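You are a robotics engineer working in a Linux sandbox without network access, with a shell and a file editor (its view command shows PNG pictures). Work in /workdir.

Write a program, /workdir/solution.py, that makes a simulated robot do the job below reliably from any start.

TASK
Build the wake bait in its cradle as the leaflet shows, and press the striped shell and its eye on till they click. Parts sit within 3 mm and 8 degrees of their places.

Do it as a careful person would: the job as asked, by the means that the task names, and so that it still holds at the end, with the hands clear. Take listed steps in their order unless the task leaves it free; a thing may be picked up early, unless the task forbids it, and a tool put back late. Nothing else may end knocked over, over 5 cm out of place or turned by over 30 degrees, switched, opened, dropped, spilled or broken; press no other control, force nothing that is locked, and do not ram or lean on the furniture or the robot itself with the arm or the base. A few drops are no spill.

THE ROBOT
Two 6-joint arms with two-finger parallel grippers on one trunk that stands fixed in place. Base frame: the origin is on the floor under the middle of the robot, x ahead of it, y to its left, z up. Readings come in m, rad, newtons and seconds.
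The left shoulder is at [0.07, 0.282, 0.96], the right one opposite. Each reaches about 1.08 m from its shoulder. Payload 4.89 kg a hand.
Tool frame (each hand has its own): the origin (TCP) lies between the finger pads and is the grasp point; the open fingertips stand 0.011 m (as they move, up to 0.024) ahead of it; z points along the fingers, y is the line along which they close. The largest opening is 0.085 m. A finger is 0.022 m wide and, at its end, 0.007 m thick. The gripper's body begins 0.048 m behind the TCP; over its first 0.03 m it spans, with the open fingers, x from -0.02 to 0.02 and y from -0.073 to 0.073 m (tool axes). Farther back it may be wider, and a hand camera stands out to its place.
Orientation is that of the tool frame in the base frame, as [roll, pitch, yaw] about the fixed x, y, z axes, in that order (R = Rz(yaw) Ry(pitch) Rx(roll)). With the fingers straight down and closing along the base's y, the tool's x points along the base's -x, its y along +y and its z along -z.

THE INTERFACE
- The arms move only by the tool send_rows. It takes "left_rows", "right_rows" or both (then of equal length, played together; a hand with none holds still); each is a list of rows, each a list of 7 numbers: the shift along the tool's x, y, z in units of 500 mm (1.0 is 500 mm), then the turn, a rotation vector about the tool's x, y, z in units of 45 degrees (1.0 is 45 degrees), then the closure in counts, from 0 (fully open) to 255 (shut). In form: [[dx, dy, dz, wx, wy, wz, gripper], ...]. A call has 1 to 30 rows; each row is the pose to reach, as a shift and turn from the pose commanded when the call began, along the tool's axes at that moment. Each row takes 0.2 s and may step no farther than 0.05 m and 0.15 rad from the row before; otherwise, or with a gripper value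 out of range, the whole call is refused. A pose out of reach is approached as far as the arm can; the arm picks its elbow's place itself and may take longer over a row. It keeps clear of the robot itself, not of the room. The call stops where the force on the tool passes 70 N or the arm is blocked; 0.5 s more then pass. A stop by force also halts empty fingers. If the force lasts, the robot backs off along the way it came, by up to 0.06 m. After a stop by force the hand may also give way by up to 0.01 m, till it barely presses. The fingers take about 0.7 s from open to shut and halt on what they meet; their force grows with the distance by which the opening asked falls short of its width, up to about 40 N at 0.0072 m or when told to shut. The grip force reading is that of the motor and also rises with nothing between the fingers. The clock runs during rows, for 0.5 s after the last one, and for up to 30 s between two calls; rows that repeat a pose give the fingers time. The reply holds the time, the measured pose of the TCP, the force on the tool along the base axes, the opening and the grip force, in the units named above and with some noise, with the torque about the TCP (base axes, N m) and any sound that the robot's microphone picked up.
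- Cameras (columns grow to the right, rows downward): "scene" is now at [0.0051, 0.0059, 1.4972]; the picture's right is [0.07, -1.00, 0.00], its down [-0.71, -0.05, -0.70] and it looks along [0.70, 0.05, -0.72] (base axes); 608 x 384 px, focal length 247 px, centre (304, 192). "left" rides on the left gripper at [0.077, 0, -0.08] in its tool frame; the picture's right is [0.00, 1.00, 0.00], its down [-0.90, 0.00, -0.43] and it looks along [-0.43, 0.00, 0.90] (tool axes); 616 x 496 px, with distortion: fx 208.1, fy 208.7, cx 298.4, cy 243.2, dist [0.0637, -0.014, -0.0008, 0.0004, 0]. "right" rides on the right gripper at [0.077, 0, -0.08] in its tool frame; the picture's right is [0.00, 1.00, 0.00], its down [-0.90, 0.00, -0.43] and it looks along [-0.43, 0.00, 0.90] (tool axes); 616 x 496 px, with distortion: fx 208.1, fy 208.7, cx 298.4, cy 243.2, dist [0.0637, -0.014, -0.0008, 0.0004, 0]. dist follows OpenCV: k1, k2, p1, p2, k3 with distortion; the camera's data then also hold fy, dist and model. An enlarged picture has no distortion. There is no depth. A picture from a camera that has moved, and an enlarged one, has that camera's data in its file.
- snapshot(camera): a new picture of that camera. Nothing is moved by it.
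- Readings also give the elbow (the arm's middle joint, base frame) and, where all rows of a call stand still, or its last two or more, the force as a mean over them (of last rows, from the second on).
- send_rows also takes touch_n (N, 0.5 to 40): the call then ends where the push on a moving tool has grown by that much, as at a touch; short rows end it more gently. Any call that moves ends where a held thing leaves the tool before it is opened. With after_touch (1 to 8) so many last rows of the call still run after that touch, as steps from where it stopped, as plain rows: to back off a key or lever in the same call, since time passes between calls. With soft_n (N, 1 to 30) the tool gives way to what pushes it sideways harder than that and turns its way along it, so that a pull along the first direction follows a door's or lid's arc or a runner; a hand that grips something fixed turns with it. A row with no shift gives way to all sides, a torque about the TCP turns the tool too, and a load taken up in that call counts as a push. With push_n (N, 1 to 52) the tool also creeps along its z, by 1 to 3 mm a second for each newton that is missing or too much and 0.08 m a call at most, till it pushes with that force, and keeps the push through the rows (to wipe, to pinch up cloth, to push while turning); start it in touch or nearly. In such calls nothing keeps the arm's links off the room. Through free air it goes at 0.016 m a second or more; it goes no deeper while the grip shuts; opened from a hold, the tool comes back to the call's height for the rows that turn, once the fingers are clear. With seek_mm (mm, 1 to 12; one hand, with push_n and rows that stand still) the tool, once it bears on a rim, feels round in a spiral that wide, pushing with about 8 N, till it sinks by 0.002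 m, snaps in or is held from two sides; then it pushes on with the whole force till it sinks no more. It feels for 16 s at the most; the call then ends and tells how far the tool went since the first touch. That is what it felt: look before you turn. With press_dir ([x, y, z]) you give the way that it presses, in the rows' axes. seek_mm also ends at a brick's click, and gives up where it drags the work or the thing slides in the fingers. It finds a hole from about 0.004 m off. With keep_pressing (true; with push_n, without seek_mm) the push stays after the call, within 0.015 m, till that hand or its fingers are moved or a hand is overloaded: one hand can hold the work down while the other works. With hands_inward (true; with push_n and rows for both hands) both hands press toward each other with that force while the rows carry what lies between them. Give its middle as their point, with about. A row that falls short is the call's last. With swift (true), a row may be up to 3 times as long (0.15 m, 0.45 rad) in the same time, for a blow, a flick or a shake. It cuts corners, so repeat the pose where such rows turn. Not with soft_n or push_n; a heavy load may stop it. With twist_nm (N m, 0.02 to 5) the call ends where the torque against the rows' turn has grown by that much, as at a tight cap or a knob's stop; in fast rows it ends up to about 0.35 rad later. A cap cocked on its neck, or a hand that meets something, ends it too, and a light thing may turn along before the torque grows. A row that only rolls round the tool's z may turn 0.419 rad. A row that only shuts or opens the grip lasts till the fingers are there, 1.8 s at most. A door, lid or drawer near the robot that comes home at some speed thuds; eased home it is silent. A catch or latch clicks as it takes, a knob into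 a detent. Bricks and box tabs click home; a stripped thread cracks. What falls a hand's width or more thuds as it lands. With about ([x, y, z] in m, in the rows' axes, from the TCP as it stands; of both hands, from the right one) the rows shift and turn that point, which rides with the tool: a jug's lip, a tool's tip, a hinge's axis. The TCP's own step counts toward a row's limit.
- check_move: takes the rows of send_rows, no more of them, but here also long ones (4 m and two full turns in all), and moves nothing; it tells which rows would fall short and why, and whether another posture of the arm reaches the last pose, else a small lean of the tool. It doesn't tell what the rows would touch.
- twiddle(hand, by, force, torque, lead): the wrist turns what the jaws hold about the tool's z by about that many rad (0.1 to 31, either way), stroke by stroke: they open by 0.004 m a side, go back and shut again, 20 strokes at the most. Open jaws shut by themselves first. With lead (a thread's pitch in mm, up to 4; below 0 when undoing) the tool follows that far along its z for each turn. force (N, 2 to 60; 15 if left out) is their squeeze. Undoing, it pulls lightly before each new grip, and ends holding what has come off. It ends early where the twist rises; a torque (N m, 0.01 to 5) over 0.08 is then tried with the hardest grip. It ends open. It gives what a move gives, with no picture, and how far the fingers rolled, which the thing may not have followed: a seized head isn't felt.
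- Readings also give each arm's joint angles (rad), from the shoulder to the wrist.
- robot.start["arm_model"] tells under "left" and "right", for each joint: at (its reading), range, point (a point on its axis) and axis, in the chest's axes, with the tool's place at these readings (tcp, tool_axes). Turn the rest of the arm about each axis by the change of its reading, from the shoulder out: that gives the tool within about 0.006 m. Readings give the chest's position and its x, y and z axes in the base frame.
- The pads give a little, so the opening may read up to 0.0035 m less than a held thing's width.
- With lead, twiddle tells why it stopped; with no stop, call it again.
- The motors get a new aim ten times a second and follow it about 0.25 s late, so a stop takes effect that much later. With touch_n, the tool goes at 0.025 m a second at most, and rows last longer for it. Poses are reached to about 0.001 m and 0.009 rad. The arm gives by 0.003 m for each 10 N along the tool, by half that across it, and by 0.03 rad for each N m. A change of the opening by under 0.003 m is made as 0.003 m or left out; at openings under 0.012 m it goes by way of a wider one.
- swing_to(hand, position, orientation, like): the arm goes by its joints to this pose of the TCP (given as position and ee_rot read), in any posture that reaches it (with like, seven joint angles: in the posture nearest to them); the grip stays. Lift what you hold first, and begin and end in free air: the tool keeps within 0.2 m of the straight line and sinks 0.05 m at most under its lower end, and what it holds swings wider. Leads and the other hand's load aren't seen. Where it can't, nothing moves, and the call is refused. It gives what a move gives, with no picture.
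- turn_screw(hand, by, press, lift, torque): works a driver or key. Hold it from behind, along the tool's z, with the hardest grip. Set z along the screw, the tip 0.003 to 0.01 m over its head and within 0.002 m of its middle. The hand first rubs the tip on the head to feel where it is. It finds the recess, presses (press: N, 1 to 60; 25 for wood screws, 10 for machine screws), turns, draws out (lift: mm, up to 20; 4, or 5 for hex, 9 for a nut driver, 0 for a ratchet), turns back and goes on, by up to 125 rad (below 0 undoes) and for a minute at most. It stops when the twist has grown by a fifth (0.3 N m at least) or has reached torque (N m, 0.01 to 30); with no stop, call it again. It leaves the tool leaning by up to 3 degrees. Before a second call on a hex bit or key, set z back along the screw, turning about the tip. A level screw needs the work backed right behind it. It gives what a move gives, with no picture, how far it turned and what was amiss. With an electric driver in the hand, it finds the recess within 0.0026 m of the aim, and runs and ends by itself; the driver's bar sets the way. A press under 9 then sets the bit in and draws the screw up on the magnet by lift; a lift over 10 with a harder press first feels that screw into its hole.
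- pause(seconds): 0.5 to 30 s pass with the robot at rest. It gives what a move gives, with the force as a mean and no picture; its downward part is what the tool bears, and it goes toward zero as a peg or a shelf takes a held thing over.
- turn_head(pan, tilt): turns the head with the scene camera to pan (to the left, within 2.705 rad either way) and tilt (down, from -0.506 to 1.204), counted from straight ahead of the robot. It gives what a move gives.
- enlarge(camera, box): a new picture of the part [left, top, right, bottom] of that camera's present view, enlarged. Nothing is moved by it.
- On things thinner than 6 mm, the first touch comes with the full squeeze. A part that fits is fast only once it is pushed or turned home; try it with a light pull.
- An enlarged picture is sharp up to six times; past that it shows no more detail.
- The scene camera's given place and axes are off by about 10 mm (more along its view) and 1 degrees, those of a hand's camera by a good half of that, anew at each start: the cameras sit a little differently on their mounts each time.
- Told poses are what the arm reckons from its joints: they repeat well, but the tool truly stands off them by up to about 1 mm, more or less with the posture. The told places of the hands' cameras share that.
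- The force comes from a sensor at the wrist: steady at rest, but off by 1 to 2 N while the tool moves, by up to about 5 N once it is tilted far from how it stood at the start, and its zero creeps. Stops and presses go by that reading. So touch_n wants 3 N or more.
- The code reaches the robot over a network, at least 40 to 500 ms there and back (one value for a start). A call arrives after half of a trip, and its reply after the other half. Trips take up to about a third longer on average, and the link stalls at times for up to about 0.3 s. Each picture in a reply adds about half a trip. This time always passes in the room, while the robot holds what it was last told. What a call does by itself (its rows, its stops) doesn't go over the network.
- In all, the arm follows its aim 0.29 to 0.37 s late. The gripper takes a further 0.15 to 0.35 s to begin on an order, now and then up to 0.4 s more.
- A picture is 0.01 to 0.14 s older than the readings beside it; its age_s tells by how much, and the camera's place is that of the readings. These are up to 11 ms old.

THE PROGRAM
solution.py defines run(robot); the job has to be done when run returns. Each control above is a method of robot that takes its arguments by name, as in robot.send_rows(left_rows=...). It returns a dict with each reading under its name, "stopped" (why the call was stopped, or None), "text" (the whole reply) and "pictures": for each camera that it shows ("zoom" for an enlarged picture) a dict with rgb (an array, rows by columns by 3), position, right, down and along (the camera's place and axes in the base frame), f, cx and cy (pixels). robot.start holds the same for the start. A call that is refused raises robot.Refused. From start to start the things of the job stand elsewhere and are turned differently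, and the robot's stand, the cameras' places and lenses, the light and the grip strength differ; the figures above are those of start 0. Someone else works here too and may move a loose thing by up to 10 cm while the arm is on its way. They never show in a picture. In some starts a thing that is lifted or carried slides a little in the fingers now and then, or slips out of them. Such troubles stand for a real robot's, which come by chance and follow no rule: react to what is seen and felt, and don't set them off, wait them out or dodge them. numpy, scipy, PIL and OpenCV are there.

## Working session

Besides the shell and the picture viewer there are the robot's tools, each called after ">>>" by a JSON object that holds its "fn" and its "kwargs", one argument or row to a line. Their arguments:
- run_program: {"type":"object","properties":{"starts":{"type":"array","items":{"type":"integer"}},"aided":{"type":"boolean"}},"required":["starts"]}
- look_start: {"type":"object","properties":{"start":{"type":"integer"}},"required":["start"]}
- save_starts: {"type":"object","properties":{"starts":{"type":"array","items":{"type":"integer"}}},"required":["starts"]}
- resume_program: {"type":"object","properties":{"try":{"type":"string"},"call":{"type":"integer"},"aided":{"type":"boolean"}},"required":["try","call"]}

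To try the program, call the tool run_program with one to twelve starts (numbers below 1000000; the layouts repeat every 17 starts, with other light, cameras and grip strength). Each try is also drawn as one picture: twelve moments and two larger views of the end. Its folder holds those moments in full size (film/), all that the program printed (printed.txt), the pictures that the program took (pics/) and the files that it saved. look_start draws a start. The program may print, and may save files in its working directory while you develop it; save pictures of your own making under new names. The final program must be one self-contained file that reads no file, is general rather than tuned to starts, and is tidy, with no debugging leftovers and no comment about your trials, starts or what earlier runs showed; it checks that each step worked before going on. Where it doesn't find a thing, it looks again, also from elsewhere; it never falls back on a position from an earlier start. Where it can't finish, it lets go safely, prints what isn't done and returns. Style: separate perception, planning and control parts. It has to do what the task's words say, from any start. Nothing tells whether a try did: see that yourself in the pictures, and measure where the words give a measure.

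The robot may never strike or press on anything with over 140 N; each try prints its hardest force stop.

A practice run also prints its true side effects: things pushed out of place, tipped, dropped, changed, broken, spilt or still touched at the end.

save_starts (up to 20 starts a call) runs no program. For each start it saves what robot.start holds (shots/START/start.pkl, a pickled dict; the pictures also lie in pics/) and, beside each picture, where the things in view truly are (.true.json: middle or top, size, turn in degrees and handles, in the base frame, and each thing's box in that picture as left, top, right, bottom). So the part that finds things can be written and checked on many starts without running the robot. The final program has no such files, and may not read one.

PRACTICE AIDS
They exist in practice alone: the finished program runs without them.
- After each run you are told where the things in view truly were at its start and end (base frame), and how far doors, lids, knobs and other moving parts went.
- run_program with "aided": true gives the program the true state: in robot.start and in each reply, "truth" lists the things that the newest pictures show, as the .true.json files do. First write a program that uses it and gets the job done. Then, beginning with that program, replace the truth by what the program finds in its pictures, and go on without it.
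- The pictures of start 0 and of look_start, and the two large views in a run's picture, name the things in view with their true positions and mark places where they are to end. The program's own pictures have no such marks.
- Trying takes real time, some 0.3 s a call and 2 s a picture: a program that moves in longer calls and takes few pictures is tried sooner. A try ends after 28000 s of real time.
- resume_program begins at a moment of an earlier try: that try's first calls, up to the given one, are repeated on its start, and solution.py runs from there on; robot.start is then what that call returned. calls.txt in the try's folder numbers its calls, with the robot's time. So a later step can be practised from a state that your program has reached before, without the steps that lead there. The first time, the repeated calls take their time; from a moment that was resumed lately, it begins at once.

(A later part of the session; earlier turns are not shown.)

```bash
cd /workdir; cat dev/lib.py dev/plib.py dev/v.py; cat src/38_parts.py src/40_world.py
```

```text
"""offline library: current src + loaders of run logs"""
import sys,os,glob,pickle,time
exec(''.join(open(f).read() for f in sorted(glob.glob('/workdir/src/*.py'))))
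sys.path.insert(0,'/workdir/dev')
from show import montage,bright
np.set_printoptions(precision=2,suppress=True,linewidth=190)
def desc(T): return f"{(place(T)*1e3).round(1)} rpy {Rotation.from_matrix(T[:3,:3]).as_euler('xyz',degrees=True).round(1)}"
def stream(path):
    with open(path,'rb') as f:
        while True:
            try: yield pickle.load(f)
            except (EOFError,pickle.UnpicklingError): return
@functools.lru_cache(maxsize=2)
def tape(run): return list(stream(f'/workdir/runs/{run}/tape.pkl'))
class Lens: correction=np.eye(4)
def mkview(run,l):
    r=tape(run)[l['n']][2]; p=r['pictures']['zoom']; c=l['camera']; L=Lens(); L.board_colour=l['colour']
    v=View(dict(p,rgb=cv2.imdecode(p['rgb'],cv2.IMREAD_COLOR),position=c[:3,3],right=c[:3,0],down=c[:3,1],along=c[:3,2]),L,hand_solids(l['tool'],l['opening']))
    v.tool=l['tool']; v.truth=r.get('truth',[]); v.n=l['n']; return v
BYNAME={s.name:s for s in PINCHES}; STEP={s.name:s for s in STEPS}
def mkbench(d):
    b=Bench(d['cradle']); b.lay_out(d['board']); b.lure=d['lure']; b.fixed=b.flat.copy() if d['fixed'] is None else d['fixed']
    b.built=[STEP[n] for n in d['built']]; b.clicked=[STEP[n] for n in d['clicked']]; b.loose=[Fit(BYNAME[n],P,s) for n,P,s in d['loose']]; return b
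def records(run,what=None,ns=None):
    for r in stream(f'/workdir/runs/{run}/log.pkl'):
        if (what is None or r['what'] in what) and (ns is None or r['n'] in ns):
            r['views']=[mkview(run,l) for l in r['views']]; r['run']=run; r['truth']=T=[]
            for v in r['views']:
                for t in v.truth:
                    if all(t['name']!=o['name'] or np.linalg.norm(np.subtract(t['centre'],o['centre']))>0.004 for o in T): T.append(t)
            for k in('shape','kind'):
                if k in r: r[k]=globals()[r[k]]
            yield r
def centre(shape,at): return apply(at,[0.012,0,0]) if shape is HANGER else place(at)
def terr(shape,at,truth):
    T=[(np.linalg.norm(centre(shape,at)-t['centre']),i) for i,t in enumerate(truth) if shape.name.split()[0] in t['name']]
    return (min(T)[0]*1e3,truth[min(T)[1]]) if T else (999,None)
def overlay(view,items,sc=1,step=1e-3,blockers=()):
    im=cv2.resize(bright(view.rgb),None,fx=sc,fy=sc,interpolation=cv2.INTER_CUBIC)
    for shape,at in items:
        m=marks(shape,at,view,step,blockers)
        for u,k in zip(view.project(apply(at,m.points)),m.kind): cv2.circle(im,tuple(((u+.5)*sc*16-8).astype(int)),12,[(0,255,255),(255,0,255),(0,255,0)][k],-1,cv2.LINE_AA,4)
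    return im
def logged(): return sorted(os.path.basename(os.path.dirname(p)) for p in glob.glob('/workdir/runs/*/log.pkl') if p>'/workdir/runs/027')
OLD=[0,2,3,5,6,7,8,10,11,13,16]
def old(s):
    import json
    d=pickle.load(open(f'/workdir/runs/{"024" if s!=8 else "023"}_start{s}/out.pkl','rb')); R=pickle.load(open('/workdir/dev/recal.pkl','rb'))[s]; L=[]
    for (c,b),c2 in zip(d['lens'],R[1]): l=Lens(); l.correction=c2; l.board_colour=b; L.append(l)
    def mk(l):
        c=l['told']; v=View(dict(l,position=c[:3,3],right=c[:3,0],down=c[:3,1],along=c[:3,2]),L[l['lens']],hand_solids(l['tool'],FULL_OPENING)); v.tool=l['tool']; return v
    V=[mk(l) for l in d['survey']]
    c,bo,fx,LL=pickle.load(open(f'/workdir/dev/bench{s}.pkl','rb'))
    pts=apply(bo,corners(np.linspace(-.16,.16,17),np.linspace(-.27,.27,28),(0,)))
    for l in L: l.board_colour=median_colour([v for v in V if v.lens is l],pts)
    th={}
    for cam in ('scene','right','left'):
        for t in json.load(open(f'/workdir/shots/{s}/pics/000_{cam}.true.json'))['things']: th[(t['name'],tuple(t['centre']))]=t
    T=list(th.values()); bench=dict(cradle=c,board=bo,lure=c@shift(z=SHELL_DEPTH),fixed=fx,built=[],clicked=[],loose=[(n,P,1) for n,P in LL if 'shell' in n])
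    out=[dict(what='sweep',run=f'old{s}',n=0,views=V,truth=T,bench=dict(bench,loose=[]),after=bench)]
    for i,(t,ls) in enumerate(d['close']):
        sh=[x for x in PINCHES if x.name in t['name']][0]; spot=np.array(t['centre'])
        if sh is HANGER:
            P=[P for n,P in LL if n=='hanger' and np.linalg.norm(centre(HANGER,P)-spot)<0.008]
            spot=place(P[0]) if P else spot
        out.append(dict(what='close',run=f'old{s}',n=i,views=[mk(l) for l in ls],truth=T,bench=bench,kind=sh,spot=spot))
    return out
def everything(what):
    for s in OLD: yield from (r for r in old(s) if r['what'] in what)
    for run in logged(): yield from records(run,what)
"""planner helpers on top of lib.py"""
exec(open('/workdir/dev/lib.py').read())
HOMES=[pose([0.42,s*0.45,1.08])@DOWN for s in(1,-1)]
def kins(s):
    d=pickle.load(open(f'/workdir/shots/{s%17}/start.pkl','rb')); return [Kinematics(d['arm_model'][h],np.array(d['chest position'])) for h in('left','right')]
def rkins(run):
    d=next(stream(f'/workdir/runs/{run}/tape.pkl')); return [Kinematics(d['arm_model'][h],np.array(d['chest position'])) for h in('left','right')]
def bench_at(run,n):
    """the bench as recorded at the last record up to call n"""
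    fixed=last=None
    for r in stream(f'/workdir/runs/{run}/log.pkl'):
        if r['n']>n: break
        if r['what']=='sweep': fixed=r['after']['fixed']
        else: last=r['bench']
    b=mkbench(dict(last,fixed=fixed))
    for p in b.loose:
        if p.shape is BALL: b.loose.remove(p); b.add(p)
    return b
def say(r):
    if r is None or r.pick is None: return 'NONE'
    L=lambda st:'lean %d/%d yaw %d o%d'%(np.degrees(np.arcsin(st.tool[2,0])),np.degrees(np.arcsin(st.tool[2,1])),np.degrees(heading(st.tool@DOWN)),st.opening*1e3)
    h=place(inv(r.pick.tool)@r.pick.part)*1e3
    t='LR'[r.hand]+' w%.0f '%(r.pick.width*1e3)+L(r.pick)+' u%.0f v%.0f'%(h[0],tip_reach(r.pick.width)*1e3-h[2])
    if r.put: t+=' put '+L(r.put)
    elif r.handover: t+=' HANDOVER %d'%(np.degrees(angle_between(r.handover[0].tool[:3,2],r.handover[1].tool[:3,2])))
    else: t+=' LIFT'
    return t
def near(b,xy): return min(b.loose,key=lambda p:np.linalg.norm(place(p.pose)[:2]*1e3-xy))
def hmap(b,c=None,half=0.08,sc=4):
    h=b.heights()-b.table; im=cv2.applyColorMap((np.sqrt(h.clip(0,.12)/.12)*255).astype(np.uint8),cv2.COLORMAP_TURBO)[...,::-1]
    if c is not None: r,k=b.grid.index(c); n=int(half*1e3); im=cv2.resize(im[max(r-n,0):r+n,max(k-n,0):k+n],None,fx=sc,fy=sc,interpolation=0)
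    return np.ascontiguousarray(im.transpose(1,0,2)[::-1,::-1])
import sys
NOAUTO=1
exec(open('/workdir/dev/replay.py').read())
want=[int(x) for x in sys.argv[2:]]
ims=[]
for i,e in enumerate(read_tape(f'/workdir/runs/{sys.argv[1]}/tape.pkl')):
    if i in want and e[0]=='enlarge': ims.append(bright(_unpack(e[2])['pictures']['zoom']['rgb']))
    if i>max(want): break
print(len(ims)); montage(ims,3,0.8)
# ======================================================================================
# Perception: the small parts
# ======================================================================================

class Sheet:
    """A view laid onto the part of a level grid that it covers, with its edges as vectors of twice their angle."""

    def __init__(self, view, grid, height):
        grid = grid.around(np.isfinite(view.overhead(view.open, grid, height)))
        self.view, self.grid, self.height = view, grid, height
        smoothing = 0.4 * grid.cell * view.f / (view.origin[2] - height)
        colour = view.overhead(np.log(blur(view.soft, max(smoothing, 0.3)) + 20), grid, height)
        dx, dy = (cv2.Sobel(colour, cv2.CV_32F, *order) / 8 for order in ((1, 0), (0, 1)))
        edges = np.dstack([(dx * dx - dy * dy).sum(2), (2 * dx * dy).sum(2)])
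        self.reached = np.isfinite(edges[..., 0])
        self.edges = blur(np.nan_to_num(edges / (np.hypot(edges[..., :1], edges[..., 1:]) + 0.04 ** 2)), 0.7)

    def cells(self, points):
        """Where points appear on the sheet."""
        rays = points - self.view.origin
        return self.grid.cells(self.view.origin + rays * (self.height - self.view.origin[2]) / rays[..., 2:])

    def lifted(self, image, grid, height):
        """An image on the sheet as it would lie on another grid, at another height."""
        corner, step = self.cells(np.array([grid.point(0, 0, height), grid.point(1, 1, height)]))
        return cv2.warpAffine(image, np.c_[np.diag(step - corner), corner], grid.size,
                              flags=cv2.WARP_INVERSE_MAP | cv2.INTER_LINEAR, borderValue=np.nan)

    def roundness(self):
        """How far the edges run round each cell like those of a small part, on all sides alike."""
        n = np.arange(-14 * MM, 14.1 * MM, self.grid.cell)
        angle, ring = np.arctan2(n[:, None], n), np.exp(-0.5 * ((np.hypot(n, n[:, None]) - 6.6 * MM) / (2.3 * MM)) ** 2)
        waves = [np.cos(2 * angle), np.sin(2 * angle), np.cos(angle), np.sin(angle), 1]
        *harmonics, mean = (sum(cv2.filter2D(self.edges[..., i], -1, wave * waves[i] * ring / ring.sum()) for i in (0, 1))
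                            for wave in waves)
        return (mean - np.maximum(0.7 * np.hypot(*harmonics[:2]), np.hypot(*harmonics[2:]))).clip(0)

    def match(self, shape, at, offsets):
        """How well the shape's marks meet edges, for its pose shifted by each offset."""
        found = marks(shape, at, self.view, 1.5 * MM)
        if len(found.points) < 8:
            return np.zeros(len(offsets))
        cells = self.cells(apply(at, found.points))
        along = self.cells(apply(at, found.points + 1e-4 * found.along)) - cells
        angle = 2 * np.arctan2(along[:, 0], -along[:, 1])
        edges = sample(self.edges, cells + (self.cells(place(at) + offsets) - self.cells(place(at)))[:, None])
        wave = np.c_[np.cos(angle), np.sin(angle)].astype(np.float32)
        met = (edges[..., 0] * wave[:, 0] + edges[..., 1] * wave[:, 1]).clip(-0.2, 0.6)
        return met.mean(1) - 0.7 * np.linalg.norm(met @ (wave - wave.mean(0)), axis=1) / len(wave)


def spots(tint, sheets, grid, ground, allowed):
    """The places where all sheets show something small of this colour, the clearest first."""
    cues = []
    for sheet in sheets:
        colour = np.nan_to_num(sheet.view.overhead(sheet.view.tint(tint), sheet.grid, sheet.height))
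        cue = blur(colour, 5 * MM / grid.cell) if tint == LIP.tint else blur(colour, 2 * MM / grid.cell) * sheet.roundness
        cues.append(np.where(sheet.reached, cue, np.nan).astype(np.float32))
    heights = np.arange(ground.min() + 6 * MM, ground.max() + 26 * MM, 3 * MM)
    layers = np.array([consensus((sheet.lifted(cue, grid, height) for sheet, cue in zip(sheets, cues)), 2)
                       * (abs(height - ground - 15 * MM) < 10 * MM) for height in heights])
    best = layers.max(0) * allowed
    rows, columns = np.nonzero((best == cv2.dilate(best, grid.disc(7 * MM))) & (best > 0.03))
    order = np.argsort(-best[rows, columns])
    return [grid.point(column, row, heights[layers[:, row, column].argmax()]) for row, column in zip(rows[order], columns[order])]


PLUG_RESTS = tilts(((0.7, 8), (np.pi / 2, 24)))[:-12]
RESTS = {
    SLUG: np.delete(PLUG_RESTS, range(1, 9), 0), BARREL: PLUG_RESTS, BALL: tilts(()),
    EYE: pairs(tilts(((0.5, 6), (1.0, 10), (1.4, 12))), FLIPS),
    LIP: pairs(spins(36), turn(Y, [0, np.pi / 2])),
}


def matches(shape, sheets, poses, across, heights):
    """Each pose at the best of some offsets, with its score, the best first. Each sheet may be off by one step."""
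    offsets = corners(across, across, heights)
    scores = np.array([[sheet.match(shape, at, offsets) for at in poses] for sheet in sheets])
    scores = scores.reshape(-1, len(across), len(across), len(heights))
    scores = (0.3 * scores + 0.7 * ndimage.maximum_filter(scores, (1, 3, 3, 1))).reshape(len(sheets), len(poses), -1).mean(0)
    return [(pose(offsets[scores[i].argmax()]) @ poses[i], scores[i].max()) for i in np.argsort(-scores.max(1))]


def lowest(shape, at):
    return apply(at, shape.bulk)[..., 2].min(-1)


def settled(shape, at, floor):
    """The pose laid flat on the floor, if that is about how the part lies. A round part is rolled till its y is level."""
    hull = Solid(np.vstack([body.points for body in shape.bodies]))
    normals, depths = hull.planes[:, :3] @ at[:3, :3].T, -hull.planes @ np.r_[hull.middle, 1]
    tilt = angle_between(normals, -Z)
    face = np.argmin(depths + MM * tilt + (tilt > 0.09))
    rest = nudged(at, np.r_[0 * X, rotvec(swing(normals[face], -Z))])
    rest = shift(z=floor - lowest(shape, rest)) @ rest
    if tilt[face] < 0.09 and distance(rest, at) < 1.5 * MM:
        at = rest
    return at @ turn(Z, np.arctan2(at[2, 1], at[2, 0]) * (shape in AXES))


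def coloured(shape, at, views):
    """How far the views show a shape's own colour at a pose (0 to 1)."""
    body = shape.solids[0]
    inner = apply(at, body.middle + 0.75 * (body.points - body.middle))
    share = np.median([sample(view.tint(shape.tint), view.project(inner)[None]).mean() for view in views])
    return ramp(share, 0.35, 0.75) if shape.tint == "grey" else ramp(share, 0.1, 0.4)


def recognise(shape, sheets, spot, floor, close):
    """The best pose for a small part that rests on or a little above the floor near a spot; close views get a wider search."""
    sheets = sorted(sheets, key=lambda sheet: np.linalg.norm(sheet.view.origin - spot) + ~sheet.view.sees(spot[None])[0])[:4]
    sheets = sheets[:max(2, sum(sheet.view.sees(spot[None])[0] for sheet in sheets))]
    views, body = [sheet.view for sheet in sheets], BARREL if shape is HANGER else shape
    rests = [shift(*spot[:2], floor - lowest(body, rest)) @ rest for rest in RESTS[body]]
    steps = 8 if close or shape is LIP else 4
    across = np.arange(-steps, steps + 1) * (2 if shape is LIP else 1.4) * MM

    def refined(shape, at):
        return fit(shape, at, views, (2, 1.2, 0.7), (3, 3, 3, 20, 20, 20))

    fits = []
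    for at, score in matches(body, sheets, rests, across, np.arange(0, FIXTURE_HEIGHT, 2 * MM))[:5 if close else 3]:
        fits.append(refined(body, at))
        fits[-1].likeness = score * coloured(body, fits[-1].pose, views)
    found = max(fits, key=lambda each: each.promise)
    if shape is not HANGER:
        return found
    turned = found.pose @ spins(60)
    low = lowest(HANGER, turned)
    wires = matches(BARE_WIRE, sheets, turned[low > min(floor, low.max()) - 4 * MM], np.arange(-1, 2) * MM, [0])
    best = max((refined(HANGER, at) for at, _ in wires[:5 if close else 1]), key=lambda each: each.support)
    return Fit(HANGER, best.pose, best.support, found.likeness)


KINDS = ((HANGER,), (EYE,), (LIP,), (SLUG, BALL))


def kind_of(shape):
    return next(kind for kind in KINDS if shape in kind)


def identify(kind, sheets, spot, floor, close=False):
    """The likeliest of some shapes of one colour near a spot."""
    return max((recognise(shape, sheets, spot, floor, close) for shape in kind), key=lambda found: found.promise)


def candidates(kind, sheets, grid, ground, allowed, count):
    """What may be small parts of a kind, none twice. The clearest spots keep some promise even where nothing fits them well."""
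    found, kept = [], []
    for rank, spot in enumerate(spots(kind[0].tint, sheets, grid, ground, allowed)[:count]):
        found.append(identify(kind, sheets, spot, ground[grid.index(spot)]))
        found[-1].likeness = max(found[-1].likeness, 0.6 / (2 + rank))
    for each in sorted(found, key=lambda each: -each.promise):
        if each.promise > 0.03 and all(distance(each.pose, other.pose) > 8 * MM for other in kept):
            kept.append(each)
    return kept


def shaken(found, views):
    """A fit improved by starting it again from nearby poses."""
    jolts = [np.r_[size * MM * axis, 0 * X] for size in (-5, -2.5, 2.5, 5) for axis in (X, Y, Z)]
    jolts += [np.r_[np.cross(9 * MM * Z, tilt), tilt] for tilt in circle(0.2, n=6)]
    for _ in range(3):
        before = found.support
        for jolt in jolts:
            other = fit(found.shape, nudged(found.pose, jolt), views, (3, 1.5, 0.7), (4, 4, 4, 20, 20, 20))
            found = replace(other, likeness=found.likeness) if other.support > found.support + 0.01 else found
        if found.support < before + 0.05:
            break
    return found


def close_up(kind, views, spot, floor):
    """The small part of a kind that close views show at a spot, if any."""
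    found = identify(kind, [Sheet(view, Grid(spot, 0.05, MM), spot[2]) for view in views], spot, floor, close=True)
    return shaken(found, views) if found.promise > 0.12 else None


def in_seat(shape, at, views, blockers, lure):
    """Fit a part in its seat. An empty groove looks like a wire, so a hanger is also tried with its wire beside it."""
    turns = turn(Z, (0, -0.2, 0.2, -0.4, 0.4) if shape is HANGER else (0,))
    fits = [fit(shape, at @ each, views, (2, 1, 0.6), (1.5, 1.5, 2, 3, 3, 5), blockers, lure) for each in turns]
    return max(fits, key=lambda each: each.support + 0.05 * (each is fits[0]))


def in_hand(shape, held, tool, view, depth_slack):
    """Fit a part between the pads. One view tells its distance only by its size, so that has a slack (mm) of its own."""
    at, pad_axis = tool @ held, tool[:3, 1]
    across = unit(np.cross(pad_axis, place(at) - view.origin))
    frame, roll = pose(rot=np.c_[across, pad_axis, np.cross(across, pad_axis)]), 5 if shape is HANGER else 1.5

    def fitted(slide, tilt, slack):
        guess = nudged(at, np.r_[slide * MM * across, tilt * min(0.3, 7 * MM / shape.size) * pad_axis])
        return fit(shape, guess, [view], (2.4, 1.2, 0.6, 0.3), (2, 0.7, slack, roll, 5, roll), frame=frame)

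    kept = fitted(0, 0, 0.3 if shape is LIP else depth_slack)
    slid = max((fitted(slide, tilt, 3) for slide in (0, -3.5, 3.5, -7, 7) for tilt in (0, -1, 1)), key=lambda each: each.support)
    return kept if abs((place(kept.pose) - place(at)) @ across) < MM and kept.support > slid.support - 0.12 else slid


# ======================================================================================
# Perception: what is known of the bench
# ======================================================================================

class Bench:
    """The cradle, the board, what stands around them, the loose parts, and the parts that are built in.

    A loose part whose support is 0 has not been seen since it was last handled.
    """

    def __init__(self, cradle):
        self.cradle, self.lure = cradle, cradle @ shift(z=SHELL_DEPTH)
        self.board = shift(*cradle[:2, 3], cradle[2, 3] - PLATE_HEIGHT)
        self.grid = Grid(place(cradle), 0.5, 10 * MM)
        self.flat = np.full(self.grid.size[::-1], self.table, np.float32)
        self.fixed = self.flat + CLUTTER_HEIGHT
        self.loose, self.built, self.clicked = [], [], []
        self.stale = True

    @property
    def table(self):
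        return self.board[2, 3] - BOARD_HEIGHT

    def move_cradle(self, cradle):
        self.cradle, self.lure = cradle, cradle @ inv(self.cradle) @ self.lure

    def lay_out(self, board):
        """Map the board and the table around it."""
        self.board = board
        self.grid = Grid(place(board), (np.ptp(apply(board, BOARD_EDGE)[:, :2], axis=0) / 2 + 0.13).round(3), MM)
        self.flat = np.where(self.under(BOARD, board), board[2, 3], self.table).astype(np.float32)
        self.fixed = self.flat + CLUTTER_HEIGHT

    def furnish(self, views):
        """Map the stands on the board and the large things around it."""
        covered = self.under(BOARD, self.board, 6 * MM) | self.under(CRADLE, self.cradle, 8 * MM)
        for part in self.loose:
            covered |= self.under(part.shape, part.pose, 10 * MM)
        taken = clutter(bare_table(views, self.grid, self.board) | covered, self.grid) & ~covered
        behind = np.arange(self.grid.size[0]) > self.grid.cells(apply(self.board, BOARD_EDGE))[:, 0].max()
        wooden = stands(views, self.grid, self.board)
        for shape, at in self.things():
            if shape in SHELLS:
                wooden &= ~self.under(shape, at, 8 * MM)
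        self.fixed = self.flat + (taken * np.where(behind, LEAFLET_HEIGHT, CLUTTER_HEIGHT) + wooden * FIXTURE_HEIGHT).astype(np.float32)

    def under(self, shape, at, margin=0.0):
        return self.grid.footprint(apply(at, shape.bulk), margin)

    def seat(self, step):
        """Where a part rests in the lure; one that has still to be pressed home stands a little proud."""
        return self.lure @ shift(z=MM * (step.crown is not None and step not in self.clicked)) @ step.seat

    def seated(self, step, at):
        return distance(self.seat(step), at) < 2.4 * MM and askew(step.shape, self.seat(step), at) < np.radians(7)

    def over_cradle(self, part):
        return (self.under(CRADLE, self.cradle) & self.under(part.shape, part.pose)).any()

    def hemmed_in(self, part):
        """Whether one of the large things around the board is within a hand's width of a part."""
        return (self.fixed - self.flat)[self.under(part.shape, part.pose, 0.07)].max() > 2 * FIXTURE_HEIGHT

    def base(self):
        """The shape that the next part goes into, with its pose made level at its proper height."""
        shape, at, height = CRADLE, self.cradle, PLATE_HEIGHT
        for step in (LOWER_SHELL, UPPER_SHELL):
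            if step in self.built:
                shape, at = step.shape, self.seat(step)
                height = PLATE_HEIGHT + SHELL_DEPTH + distance(at, self.lure)
        return shape, shift(z=self.board[2, 3] + height - at[2, 3]) @ level(at)

    def move_base(self, at):
        shape, _ = self.base()
        if shape is CRADLE:
            self.move_cradle(level(at))
        else:
            self.lure = at @ inv(self.seat(UPPER_SHELL if shape is STRIPED else LOWER_SHELL)) @ self.lure

    def blockers(self, but=None):
        """The bodies of the parts that are built in, as they block a view."""
        return [(solid, self.seat(step)) for step in self.built if step is not but for solid in step.shape.solids]

    def pending(self):
        return [step for step in STEPS if step not in (self.built if step.crown is None else self.clicked)]

    def things(self):
        """The shapes on the board with their poses."""
        return ([(CRADLE, self.cradle)] + [(step.shape, self.seat(step)) for step in self.built]
                + [(part.shape, part.pose) for part in self.loose])

    def heaped(self, heights, things):
        heights = heights.copy()
        for shape, at in things:
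            for body in shape.bodies:
                cells, tops = body.roof(at, self.grid)
                heights[cells] = np.maximum(heights[cells], tops)
        return heights

    def ground(self):
        """The heights of the surfaces on which a small part may lie."""
        plate = np.where(self.under(CRADLE, self.cradle), self.cradle[2, 3], self.flat).astype(np.float32)
        return self.heaped(plate, [thing for thing in self.things() if thing[0] is POCKETED])

    def floor_under(self, part):
        """The height of the surface on which a part rests, its stand left aside."""
        points = apply(part.pose, part.shape.bulk)
        levels = self.ground()[self.grid.index(points)]
        return max(levels[levels < points[:, 2].min() + 3 * MM], default=self.table)

    def open_to_search(self, ground):
        """The cells where a small part may lie that is not yet known."""
        allowed = self.fixed < ground + 2 * FIXTURE_HEIGHT
        allowed[:, :int(self.grid.cells(apply(self.board, BOARD_EDGE))[:, 0].min() - 60)] = False
        for peg in apply(self.cradle, PEGS):
            allowed &= ~self.grid.footprint(circle(8 * MM, peg))
        for shape, at in self.things()[1:]:
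            for loop in POCKETS if shape is POCKETED else [shape.bulk]:
                allowed &= ~self.grid.footprint(apply(at, loop), 3 * MM)
        return allowed

    def add(self, part):
        """Enter a loose part; a ball that is well above the ground has a stand under it."""
        bottom, floor = lowest(part.shape, part.pose), self.floor_under(part)
        if part.shape not in SHELLS:
            part.pose = settled(part.shape, part.pose, floor)
        if part.shape is BALL and bottom > floor + 6 * MM:
            self.fixed[self.grid.footprint(circle(5 * MM, place(part.pose)))] = bottom + 2 * MM
        self.loose.append(part)

    def build(self, step, part):
        self.loose.remove(part)
        self.built.append(step)

    def doubt(self, step):
        """Take a part that was built in for a loose one that has to be looked at."""
        self.built.remove(step)
        self.add(Fit(step.shape, self.seat(step), 0))

    def occupied(self, at):
        """Whether a known small part or a peg of the cradle takes up this place."""
        places = [place(where) for shape, where in self.things()[1:] if shape not in SHELLS]
        return np.linalg.norm([*places, *apply(self.cradle, PEGS + 8 * MM * Z)] - place(at), axis=1).min() < 9.5 * MM

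    def missing(self, shape):
        """How many parts of a shape are neither built in nor known to lie about."""
        return sum(step.shape is shape for step in STEPS) - sum(each is shape for each, _ in self.things())

    def heights(self, without=None, daring=0):
        """The height of everything but one loose part.

        The large things around the board are mapped on the safe side; daring (0 to 3) takes them for slimmer and lower.
        """
        rise = self.fixed - self.flat
        if daring:
            shrunk = cv2.erode(rise, self.grid.disc(3 * daring * MM)) * (1 - 0.12 * daring)
            rise = np.where(rise > 2 * FIXTURE_HEIGHT, shrunk, rise)
        if without is not None:
            rise[self.under(without.shape, without.pose, MM)] = 0
        return self.heaped(self.flat + rise, [thing for thing in self.things() if not without or thing[1] is not without.pose])
```

```bash
cd /workdir; cat src/15_solid.py src/20_hand.py src/30_view.py src/34_fit.py src/36_bench.py
```

```text
class Solid:
    """A convex body, given by its corner points."""

    def __init__(self, points):
        hull = ConvexHull(points)
        self.points = points[hull.vertices]
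        self.planes = np.unique(hull.equations.round(6), axis=0)
        self.middle = self.points.mean(0)

    def silhouette(self, viewpoint):
        """The corner points on its outline, anticlockwise as seen from the viewpoint."""
        back = unit(viewpoint - self.middle)
        u = unit(np.cross(back, np.eye(3)[np.argmin(abs(back))]))
        rays = viewpoint - self.points
        flat = np.c_[rays @ u, rays @ np.cross(back, u)] / (rays @ back)[:, None]
        return self.points[cv2.convexHull(flat.astype(np.float32) * 1000, returnPoints=False)[:, 0]]

    def hides(self, points, viewpoint, margin=0.0):
        """Which points have this body, grown by the margin, between them and the viewpoint."""
        normals = self.planes[:, :3]
        start = points @ normals.T + self.planes[:, 3] - margin
        rate = (viewpoint - points) @ normals.T
        crossing = -start / np.where(abs(rate) < 1e-12, 1e-12, rate)
        enter = np.where(rate < 0, crossing, 0).max(1).clip(0)
        leave = np.where(rate >= 0, crossing, 1).min(1)
        return enter < leave

    def roof(self, at, grid):
        """The cells under this body at a pose, and the height of its top over each."""
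        rows, columns = np.nonzero(grid.footprint(apply(at, self.points)))
        planes = self.planes @ inv(at)
        planes = planes[planes[:, 2] > 0.05]
        flat = grid.corner + grid.cell * np.c_[columns, rows]
        return (rows, columns), (-(flat @ planes[:, :2].T + planes[:, 3]) / planes[:, 2]).min(1)


def box(xs, ys, zs):
    """A block from its bounds in millimetres."""
    return Solid(corners(xs, ys, zs) * MM)


class Grid:
    """Square cells over the bench. An image on it has x along its columns and y along its rows."""

    def __init__(self, centre, half, cell):
        self.corner, self.cell = np.asarray(centre[:2]) - half, cell
        self.size = tuple(int(n) + 1 for n in np.broadcast_to(2 * np.asarray(half) / cell, 2).round())

    def cells(self, points):
        return (points[..., :2] - self.corner) / self.cell

    def index(self, points):
        cells = self.cells(points).round().astype(int).clip(0, np.array(self.size) - 1)
        return cells[..., 1], cells[..., 0]

    def point(self, column, row, height):
        return np.r_[self.corner + self.cell * np.array([column, row]), height]

    def around(self, mask):
        """The part of the grid that holds some cells; the whole grid if there are none."""
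        column, row, *size = cv2.boundingRect(mask.astype(np.uint8))
        half = (np.array(size) - 1) * self.cell / 2
        return Grid(self.point(column, row, 0)[:2] + half, half, self.cell) if min(size) > 1 else self

    def disc(self, radius):
        n = np.arange(-int(radius / self.cell + 0.01), int(radius / self.cell + 0.01) + 1)
        return (np.hypot(n, n[:, None]) <= radius / self.cell + 0.3).astype(np.uint8)

    def footprint(self, points, margin=0.0):
        """The cells under the convex hull of some points."""
        mask = np.zeros(self.size[::-1], np.uint8)
        hull = cv2.convexHull(self.cells(points).astype(np.float32))
        cv2.fillConvexPoly(mask, (hull * 16).round().astype(np.int32), 1, shift=4)
        return cv2.dilate(mask, self.disc(margin)) > 0


# ======================================================================================
# Measures of the hand
# ======================================================================================

FULL_OPENING = 85 * MM
DOWN = pose(rot=np.diag([-1.0, 1.0, -1.0]))
SIGHT_LINE = np.linspace((20, 0, -5), (77, 0, -80), 7) * MM     # from between the pads to the camera
WRIST_BULGE = np.vstack([circle(0.06, n=12), circle(0.042, -0.042 * Z, 8), -0.06 * Z])


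def tool_turn(yaw, lean=0.0):
    """Fingers down with the camera toward the robot, then leant (above 0 lifts the camera) and yawed."""
    return turn(Z, yaw) @ turn(Y, lean) @ DOWN


def tip_reach(opening):
    """How far the fingertips stand ahead of the tool's origin."""
    return np.sqrt(0.057 ** 2 - (opening / 2 - 0.006) ** 2) - 0.0327


def hand_blocks(opening, swept_to=None):
    """Bounds in millimetres of the blocks that enclose the hand; the pads may sweep to a smaller opening."""
    gap, tip = opening / 2 / MM, tip_reach(opening) / MM
    inner = gap if swept_to is None else swept_to / 2 / MM
    far = max(tip, tip_reach(2 * inner * MM) / MM)
    blocks = [((-20, 20), (-62, 62), (-100, -46)), ((-56, 38), (-38, 38), (-125, -82)),
              ((-40, 40), (-40, 40), (-190, -125)), ((60, 100), (-20, 20), (-120, -80))]
    for s in (1, -1):
        blocks += [((-11, 11), (s * inner, s * (gap + 7.5)), (tip - 38, far)),
                   ((-7, 7), (s * (gap + 7), s * (gap + 13.5)), (tip - 38, tip - 6)),
                   ((-15, 15), (s * gap, s * (gap + 31)), (tip - 56, tip - 39)),
                   ((-20, 20), (s * gap, s * min(73, gap + 48)), (-80, tip - 56))]
    return blocks


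def hand_solids(tool, opening):
    """The fingers and the palm as bodies that block a view."""
    return [(box(*bounds), tool) for bounds in hand_blocks(opening) if bounds[2][1] > -80]


@functools.lru_cache(maxsize=None)
def hand_points(opening_mm, sweep_mm=0):
    """Points all over the hand, and the berth that each needs because of their spacing."""
    points, berths = [], []
    for bounds in hand_blocks(opening_mm * MM, (opening_mm - sweep_mm) * MM):
        spacing, berth = (4, 0) if bounds[2][1] > -10 else (13, 5)
        lattice = corners(*(np.linspace(low, high, int(np.ceil(abs(high - low) / spacing)) + 1) for low, high in bounds))
        points.append(lattice[np.any([np.isin(lattice[:, i], bounds[i]) for i in range(3)], 0)])
        berths += [berth] * len(points[-1])
    return np.vstack(points) * MM, np.array(berths) * MM


def fingertips(width, opening):
    """Points on the ends of the fingers, shut to a width and opened; for arrays of both."""
    width, opening = np.broadcast_arrays(width, opening)
    edges = [(width / 2, tip_reach(width)), (opening / 2 + 3.5 * MM, tip_reach(opening)),
             (opening / 2 + 7.5 * MM, tip_reach(opening)), (width / 2 + 7.5 * MM, tip_reach(width))]
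    return np.stack([np.stack([0 * y + x * MM, side * y, z], -1) for y, z in edges for side in (1, -1) for x in (-11, 0, 11)], -2)


def behind_finger(across, ahead):
    """Whether a finger hides points from the camera; they are given from the middle of its tip, along the tool's x and z."""
    return across < 11 * MM - 0.63 * ahead


def hand_hulls(width, opening):
    """Lower and upper corners of four boxes that hold the hand: pads, body, wrist and camera."""
    tip, half = tip_reach(width) / MM, opening / 2 / MM + 13.5
    return MM * np.array([[(-11, -half, tip - 39), (11, half, tip)], [(-20, -73, -100), (20, 73, tip - 39)],
                          [(-56, -40, -190), (40, 40, -82)], [(60, -20, -120), (100, 20, -80)]])


# ======================================================================================
# Perception: pictures
# ======================================================================================

def camera_pose(picture):
    axes = np.transpose([picture["right"], picture["down"], picture["along"]])
    return pose(picture["position"], Rotation.from_matrix(axes).as_matrix())


def ramp(value, zero, one):
    return np.clip((value - zero) / (one - zero), 0, 1)


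def blur(image, sigma):
    return cv2.GaussianBlur(image, (0, 0), sigma)


def sample(image, pixels):
    """Image values between the pixels."""
    flat = np.ascontiguousarray(pixels.reshape(-1, pixels.shape[-2], 2), np.float32)
    values = cv2.remap(image, flat, None, cv2.INTER_LINEAR, borderMode=cv2.BORDER_REPLICATE)
    return values.reshape(pixels.shape[:-1] + image.shape[2:])


# Membership in a colour class, from red over green (a), green over blue (b) and brightness.
# All three are logarithmic and counted from the colour of the kit's board.
TINTS = {
    "blue": lambda a, b, light: ramp(a + b, -0.18, -0.3) * ramp(b, -0.06, -0.14),
    "board": lambda a, b, light: ramp(b, 0.13, 0.07) * ramp(light, 0.55, 0.35) * ramp(a - b, -0.3, -0.2) * ramp(a, 0.2, 0.1),
    "red": lambda a, b, light: ramp(a - 0.5 * b, 0.3, 0.55) * ramp(b, 0.8, 0.5),
    "brass": lambda a, b, light: ramp(b - 1.2 * a, 0.22, 0.42) * ramp(a, 0.06, 0.16) * ramp(a, 0.58, 0.43),
    "wood": lambda a, b, light: ramp(a, 0.14, 0.22) * ramp(a, 0.7, 0.5) * ramp(b, 0.18, 0.28) * ramp(b - 1.2 * a, 0.42, 0.22),
    "lime": lambda a, b, light: ramp(b - 1.5 * a, 0.16, 0.27) * ramp(a, -0.2, -0.1) * ramp(a, 0.2, 0.12) * ramp(b, 0.8, 0.6),
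    "paint": lambda a, b, light: ramp(b, 0.45, 0.7),
    "white": lambda a, b, light: ramp(light, 0.3, 0.55) * ramp(np.hypot(a - 0.07, b - 0.12), 0.22, 0.14),
    "grey": lambda a, b, light: ramp(np.hypot(a - 0.05, b - 0.07), 0.33, 0.2) * ramp(light, 0.8, 0.55),
}


class View:
    """A picture without distortion, with the pose of its camera and the images derived from it."""

    def __init__(self, picture, lens=None, blockers=()):
        self.rgb, self.f = picture["rgb"], picture["f"]
        self.centre = np.array([picture["cx"], picture["cy"]]) - 0.5
        self.told, self.lens, self.blockers = camera_pose(picture), lens, list(blockers)
        self.tints = {}

    @property
    def camera(self):
        return self.told @ self.lens.correction if self.lens else self.told

    @property
    def origin(self):
        return place(self.camera)

    def project(self, points):
        local = (points - self.origin) @ self.camera[:3, :3]
        return self.f * local[..., :2] / np.maximum(local[..., 2:], 1e-3) + self.centre

    def pixel_size(self, point):
        return max((point - self.origin) @ self.camera[:3, 2], 0.01) / self.f

    def inside(self, pixels, border=2):
        return ((pixels >= border) & (pixels < np.array(self.rgb.shape[1::-1]) - 1 - border)).all(-1)

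    def sees(self, points):
        pixels = self.project(points)
        return self.inside(pixels) & (sample(self.open, pixels[None])[0] > 0.5)

    def open(self):
        """1 where the camera's own hand is not in the way, else not a number."""
        mask = np.ones(self.rgb.shape[:2], np.float32)
        for solid, where in self.blockers:
            cv2.fillConvexPoly(mask, cv2.convexHull(self.project(apply(where, solid.points)).astype(np.int32)), 0)
        return np.where(cv2.erode(mask, np.ones((9, 9))) > 0, mask, np.nan)

    def soft(self):
        return blur(self.rgb.astype(np.float32), 0.8)

    def colour(self):
        """Red over green, green over blue, and brightness, counted from the board's."""
        red, green, blue = cv2.split(np.log(self.soft + 10) - (self.lens.board_colour if self.lens else 0))
        return red - green, green - blue, green

    def tint(self, name):
        if name not in self.tints:
            self.tints = {name: TINTS[name](*self.colour()).astype(np.float32)}
        return self.tints[name]

    def overhead(self, image, grid, height):
        """An image of this view laid onto a level grid; not a number where the view does not reach."""
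        to_camera = self.camera[:3, :3].T @ np.c_[grid.cell * X, grid.cell * Y, grid.point(0, 0, height) - self.origin]
        to_pixels = np.array([[self.f, 0, self.centre[0]], [0, self.f, self.centre[1]], [0, 0, 1]])
        return cv2.warpPerspective((image.T * self.open.T).T, to_pixels @ to_camera, grid.size,
                                   flags=cv2.WARP_INVERSE_MAP | cv2.INTER_LINEAR, borderValue=[np.nan] * 3)


class HandCamera:
    """A hand's camera: its optics, its told mount, and the corrections found for its mount and colours."""

    def __init__(self, picture, tool):
        self.optics = {key: picture[key] for key in ("f", "fy", "cx", "cy", "dist")}
        self.size = np.array(picture["rgb"].shape[1::-1])
        self.told_mount = inv(tool) @ camera_pose(picture)
        self.correction = np.eye(4)
        self.board_colour = np.zeros(3, np.float32)

    @property
    def mount(self):
        return self.told_mount @ self.correction

    def frame(self, tool, target, span):
        """The box of the raw picture that shows the given width around a point."""
        local = apply(inv(tool @ self.mount), target)
        flat = local[:2] / local[2]
        square, optics = flat @ flat, self.optics
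        bend = 1 + optics["dist"][0] * square + optics["dist"][1] * square ** 2
        middle = flat * bend * [optics["f"], optics["fy"]] + [optics["cx"], optics["cy"]]
        half = self.size / 2 * np.clip(span * optics["f"] / local[2] / self.size[0], 1 / 6.1, 0.9)
        middle = np.clip(middle, half, self.size - half)
        return [int(round(v)) for v in (*(middle - half), *(middle + half))]


# ======================================================================================
# Perception: fitting shapes to edges
# ======================================================================================

@dataclass
class Marks:
    """Points on a thing's visible edges and lines in one view, with the edge's direction and the picture's direction across it."""
    points: np.ndarray
    along: np.ndarray
    across: np.ndarray
    kind: np.ndarray


SILHOUETTE, RIM, LINE = range(3)
POSTURE_ERROR = 0.7 * MM
ENOUGH_MARKS = 25


def marks(shape, at, view, step, blockers=()):
    viewpoint = apply(inv(at), view.origin)
    loops = [(solid.silhouette(viewpoint), SILHOUETTE, solid) for solid in shape.solids[:shape.outlined]]
    loops += [(loop, RIM, None) for loop, normal in shape.rims if unit(viewpoint - loop.mean(0)) @ normal > 0.15]
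    loops += [(loop, LINE, None) for loop in shape.lines]
    pieces = []
    for loop, kind, owner in loops:
        points, along = trace(loop, step)
        seen = np.ones(len(points), bool)
        for solid in shape.solids:
            if solid is not owner:
                seen &= ~solid.hides(points, viewpoint, 0.2 * MM if kind == SILHOUETTE else -0.2 * MM)
        pieces.append(np.c_[points, along, np.full(len(points), kind)][seen])
    table = np.vstack(pieces)
    points = apply(at, table[:, :3])
    pixels = view.project(points)
    along = unit(view.project(apply(at, table[:, :3] + 1e-4 * table[:, 3:6])) - pixels)
    seen = view.inside(pixels)
    for solid, where in (*view.blockers, *blockers):
        back = inv(where)
        seen &= ~solid.hides(apply(back, points), apply(back, view.origin), 0.6 * MM)
    return Marks(table[seen, :3], table[seen, 3:6], np.c_[-along[:, 1], along[:, 0]][seen], table[seen, 6].astype(int))


def probe(view, found, at, reach, tint=None, slip=0):
    """Search across each mark for its edge or line: where that lies in the picture, and how sure it is (0 to 1).

    From afar a line is a bright ridge; from close by it is a pair of edges.
    """
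    size = view.pixel_size(place(at))
    pixels = view.project(apply(at, found.points)) + slip / size
    reach = max(reach / size, 1.5)
    pitch, width = max(0.5, reach / 16), max(0.9, 0.6 * MM / size)
    offsets = np.arange(-np.ceil((reach + 3 * width) / pitch), np.ceil((reach + 3 * width) / pitch) + 1) * pitch
    comb = pixels[:, None] + offsets[:, None] * found.across[:, None]
    beside = found.across[:, None, ::-1] * [1.5, -1.5]
    profile = (sample(view.soft, comb + beside) + sample(view.soft, comb - beside)) / 2
    level = 30 + ndimage.gaussian_filter1d(profile.mean(2), 3 / pitch, axis=1)
    slope = ndimage.gaussian_filter1d(profile, max(0.8 / pitch, 1), axis=1, order=1)
    response = np.linalg.norm(slope, axis=2) / min(pitch, 0.8) / level
    if tint:
        inner = sample(view.tint(tint), comb - max(2.0, 0.5 * MM / size) * found.across[:, None])
        response *= np.where((found.kind == SILHOUETTE)[:, None], 0.1 + 0.9 * inner, 1)
    if size < WIRE_RADIUS / 3.2:
        half = round(WIRE_RADIUS / size / pitch)
        line = np.sqrt(np.roll(response, half, 1) * np.roll(response, -half, 1))
    else:
        line = -2 * ndimage.gaussian_filter1d(profile.mean(2), width / pitch, axis=1, order=2) * (width / pitch) ** 2 / level
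    response = np.where((found.kind == LINE)[:, None], line.clip(0), response)
    peaks = (response >= np.roll(response, 1, 1)) & (response >= np.roll(response, -1, 1)) & (abs(offsets) <= reach)
    best = (np.sqrt(response) * peaks * np.exp(-0.5 * (offsets / reach) ** 2)).argmax(1).clip(1, len(offsets) - 2)
    rows = np.arange(len(best))
    before, peak, after = (response[rows, best + i] for i in (-1, 0, 1))
    offset = offsets[best] + pitch * np.clip(0.5 * (before - after) / np.minimum(before - 2 * peak + after, -1e-9), -1, 1)
    sure = ramp(peak, 0.012, 0.05) * peaks[rows, best]
    return pixels + offset[:, None] * found.across, sure


def glint(view, point):
    """How far a small bright spot stands out near a point (0 to 1). It tells a steel ball from an empty pocket."""
    n = np.arange(-20, 21) * 0.35 * MM
    patch = sample(view.soft, view.project(point) + np.stack(np.meshgrid(n, n), -1) / view.pixel_size(point))
    disc = cv2.getStructuringElement(cv2.MORPH_ELLIPSE, (17, 17))
    peaks = cv2.morphologyEx(blur(np.log(patch.mean(2) + 10), 1), cv2.MORPH_TOPHAT, disc)
    return ramp(peaks[np.hypot(n, n[:, None]) < 4.5 * MM].max(), 0.15, 0.4)


@dataclass(eq=False)
class Fit:
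    """A thing's fitted pose, the share of its marks that the pictures bear out, and its score in a search."""
    shape: Shape
    pose: np.ndarray
    support: float
    likeness: float = 0.0

    @property
    def promise(self):
        return self.likeness * self.support


def fit(shape, at, views, reaches, slack, blockers=(), frame=np.eye(4)):
    """Fit a shape's pose to the edges in some views, which may each be a little off against the others.

    The search narrows through the reaches (mm). Slack tells how far the guess may be off,
    along (mm) and about (degrees) the axes of the frame.
    """
    guess, axes, slips = at, np.kron(np.eye(2), frame[:3, :3].T), np.zeros((len(views), 2))
    stiffness = block_diag(axes.T @ np.diag(1 / np.r_[np.array(slack[:3]) * MM, np.radians(slack[3:])] ** 2) @ axes,
                           np.eye(slips.size) / (POSTURE_ERROR if len(views) > 1 else 1e-6) ** 2)
    step = float(np.clip(np.ptp(shape.solids[0].points) / 70, 0.7 * MM, 1.6 * MM))
    votes = []
    for reach in np.array(reaches) * MM:
        tint = shape.tint if reach > 2.5 * MM else None
        clues = [(i, view, marks(shape, at, view, step, blockers)) for i, view in enumerate(views)]
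        clues = [(i, view, found, *probe(view, found, at, reach, tint, slips[i])) for i, view, found in clues if len(found.points) >= 10]
        if not clues:
            return Fit(shape, at, 0.0)
        for narrowing in (1, 0.7, 0.5, 0.3):
            matrix, votes = stiffness.copy(), []
            pull = stiffness @ np.r_[place(guess) - place(at), rotvec(guess @ inv(at)), -slips.ravel()]
            for i, view, found, edges, sure in clues:
                points, size = apply(at, found.points), view.pixel_size(place(at))
                pixels = view.project(points)
                miss = (((edges - pixels) * size - slips[i]) * found.across).sum(1)
                rate = np.stack([((view.project(points + 1e-5 * axis) - pixels) * found.across).sum(1)
                                 for axis in (X, Y, Z)], 1) * size / 1e-5
                rate = np.c_[rate, np.cross(points - place(at), rate), np.kron(np.eye(len(views))[i], found.across)]
                scale = max(reach * narrowing / 2, 0.6 * size, 0.08 * MM)
                weight = sure / (1 + (miss / scale) ** 2) ** 2 / (3 * scale) ** 2
                matrix += rate.T @ (rate * weight[:, None])
                pull += rate.T @ (miss * weight)
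                votes.append(sure * (abs(miss) < max(1.2 * size, 0.3 * MM)))
            change = np.linalg.solve(matrix, pull)
            at, slips = nudged(at, change[:6]), slips + change[6:].reshape(-1, 2)
    shine = np.median([glint(view, place(at)) for _, view, *_ in clues]) if shape is BALL else 1
    votes = np.concatenate(votes)
    return Fit(shape, at, float(votes.sum() / max(len(votes), ENOUGH_MARKS) * shine))


def sighting(view, cradle):
    """The cradle's marks in a view, with the places in the picture where they were found."""
    found = marks(CRADLE, cradle, view, 2 * MM)
    edges, sure = probe(view, found, cradle, 0.8 * MM)
    return view, found.points[sure > 0.5], found.across[sure > 0.5], edges[sure > 0.5]


def calibrate(sightings, guess):
    """Correct the hand cameras' mounts so that all sightings agree on a level cradle.

    Each view may be a little off, as the arm is. Returns the cradle's pose and how far the worst view is off.
    """
    lenses = list(dict.fromkeys(view.lens for view, *_ in sightings))

    def split(change):
        steps, slips = np.split(change[4:], [6 * len(lenses)])
        return nudged(guess, np.r_[change[:3], 0, 0, change[3]]), steps.reshape(-1, 6), slips.reshape(-1, 3)

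    def misses(change):
        at, steps, slips = split(change)
        for lens, step in zip(lenses, steps):
            lens.correction = nudged(np.eye(4), step)
        out = [((view.project(apply(at, points) + slip) - edges) * across).sum(1) * view.pixel_size(place(at)) / (0.3 * MM)
               for (view, points, across, edges), slip in zip(sightings, slips)]
        return np.concatenate(out + [steps.ravel() / 0.015, slips.ravel() / POSTURE_ERROR])

    cradle, _, slips = split(least_squares(misses, np.zeros(4 + 6 * len(lenses) + 3 * len(sightings)), x_scale=MM).x)
    return cradle, np.linalg.norm(slips, axis=1).max()


# ======================================================================================
# Perception: the bench and the large things on it
# ======================================================================================

def consensus(layers, least=1):
    """The mean of overhead images where at least so many views reach, else 0."""
    count = total = 0
    for layer in layers:
        reached = np.isfinite(layer)
        count, total = count + reached.astype(np.uint8), total + np.where(reached, layer, 0)
    return np.where(count >= least, total / np.maximum(count, 1), 0).astype(np.float32)


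def morphed(mask, operation, disc):
    return cv2.morphologyEx(mask.astype(np.uint8), operation, disc) > 0


def find_large(shape, views, grid, height, slack, allowed=True):
    """Fit the board, the cradle or a shell where its outline best holds its colour; the slack is that of its height."""
    colour = consensus([view.overhead(view.tint(shape.tint), grid, height) for view in views])
    body = shape.solids[0].points
    stencil, turns, scores = Grid((0, 0), (np.ptp(body) // grid.cell // 1.5 + 6) * grid.cell, grid.cell), spins(90)[:45], []
    for at in turns:
        inside, grown = (stencil.footprint(apply(at, body), margin) for margin in (0, 15 * MM))
        kernel = inside / inside.sum() - 0.7 * (grown & ~inside) / (grown & ~inside).sum()
        scores.append(cv2.filter2D(colour, -1, kernel, borderType=cv2.BORDER_CONSTANT) * allowed)
    i, row, column = np.unravel_index(np.argmax(scores), np.shape(scores))
    guess = pose(grid.point(column, row, height)) @ turns[i]
    reaches = [reach for reach in (12, 6, 3, 1.5, 0.8) if reach * MM > 0.8 * views[0].pixel_size(place(guess))]
    fits = [fit(shape, guess @ flip, views, reaches, (20, 20, slack, slack / 4, slack / 4, 10)) for flip in spins(2)]
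    return max(fits, key=lambda each: each.support)


def median_colour(views, points):
    """The logarithmic colour that most of the points show."""
    colours = np.vstack([sample(view.soft, view.project(points)[None])[0][view.sees(points)] for view in views])
    return np.log(np.median(colours, 0) + 10)


def stands(views, grid, board):
    """The cells on which the wooden stands are; the lip counts with the stand that it hides."""
    layers = [consensus((view.overhead(view.tint("wood") + view.tint("lime"), grid, board[2, 3] + height) for view in views), 2)
              for height in (0.5 * FIXTURE_HEIGHT, 0.9 * FIXTURE_HEIGHT)]
    mask = morphed((np.max(layers, 0) > 0.65) & grid.footprint(apply(board, BOARD_EDGE)), cv2.MORPH_OPEN, grid.disc(2 * MM))
    return morphed(mask, cv2.MORPH_CLOSE, grid.disc(3 * MM))


def bare_table(views, grid, board):
    """The cells where the views show the same green as right around the board."""
    rim = trace(apply(board, BOARD_EDGE + np.sign(BOARD_EDGE) * 15 * MM), 5 * MM)[0] - BOARD_HEIGHT * Z
    layers = []
    for view in views:
        a, b, light = view.colour()
        colour, seen = blur(np.dstack([(b - a) / 2, light]), 2.5), view.sees(rim)
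        if seen.sum() > 20:
            green, light = cv2.split(colour - np.median(sample(colour, view.project(rim[seen])[None])[0], 0))
            layers.append(view.overhead(ramp(abs(green), 0.026, 0.018) * ramp(light, -0.6, -0.4), grid, rim[0, 2]))
    return consensus(layers) > 0.4


def clutter(free, grid):
    """The cells of the large things that stand on the table, from those that are seen to be free."""
    free = morphed(free, cv2.MORPH_OPEN, grid.disc(4 * MM))
    front = np.argmax(free.mean(0) > 0.3)
    taken = ~free & (np.arange(free.shape[1]) > front)
    return morphed(morphed(taken, cv2.MORPH_OPEN, grid.disc(18 * MM)), cv2.MORPH_DILATE, grid.disc(2 * MM))
```

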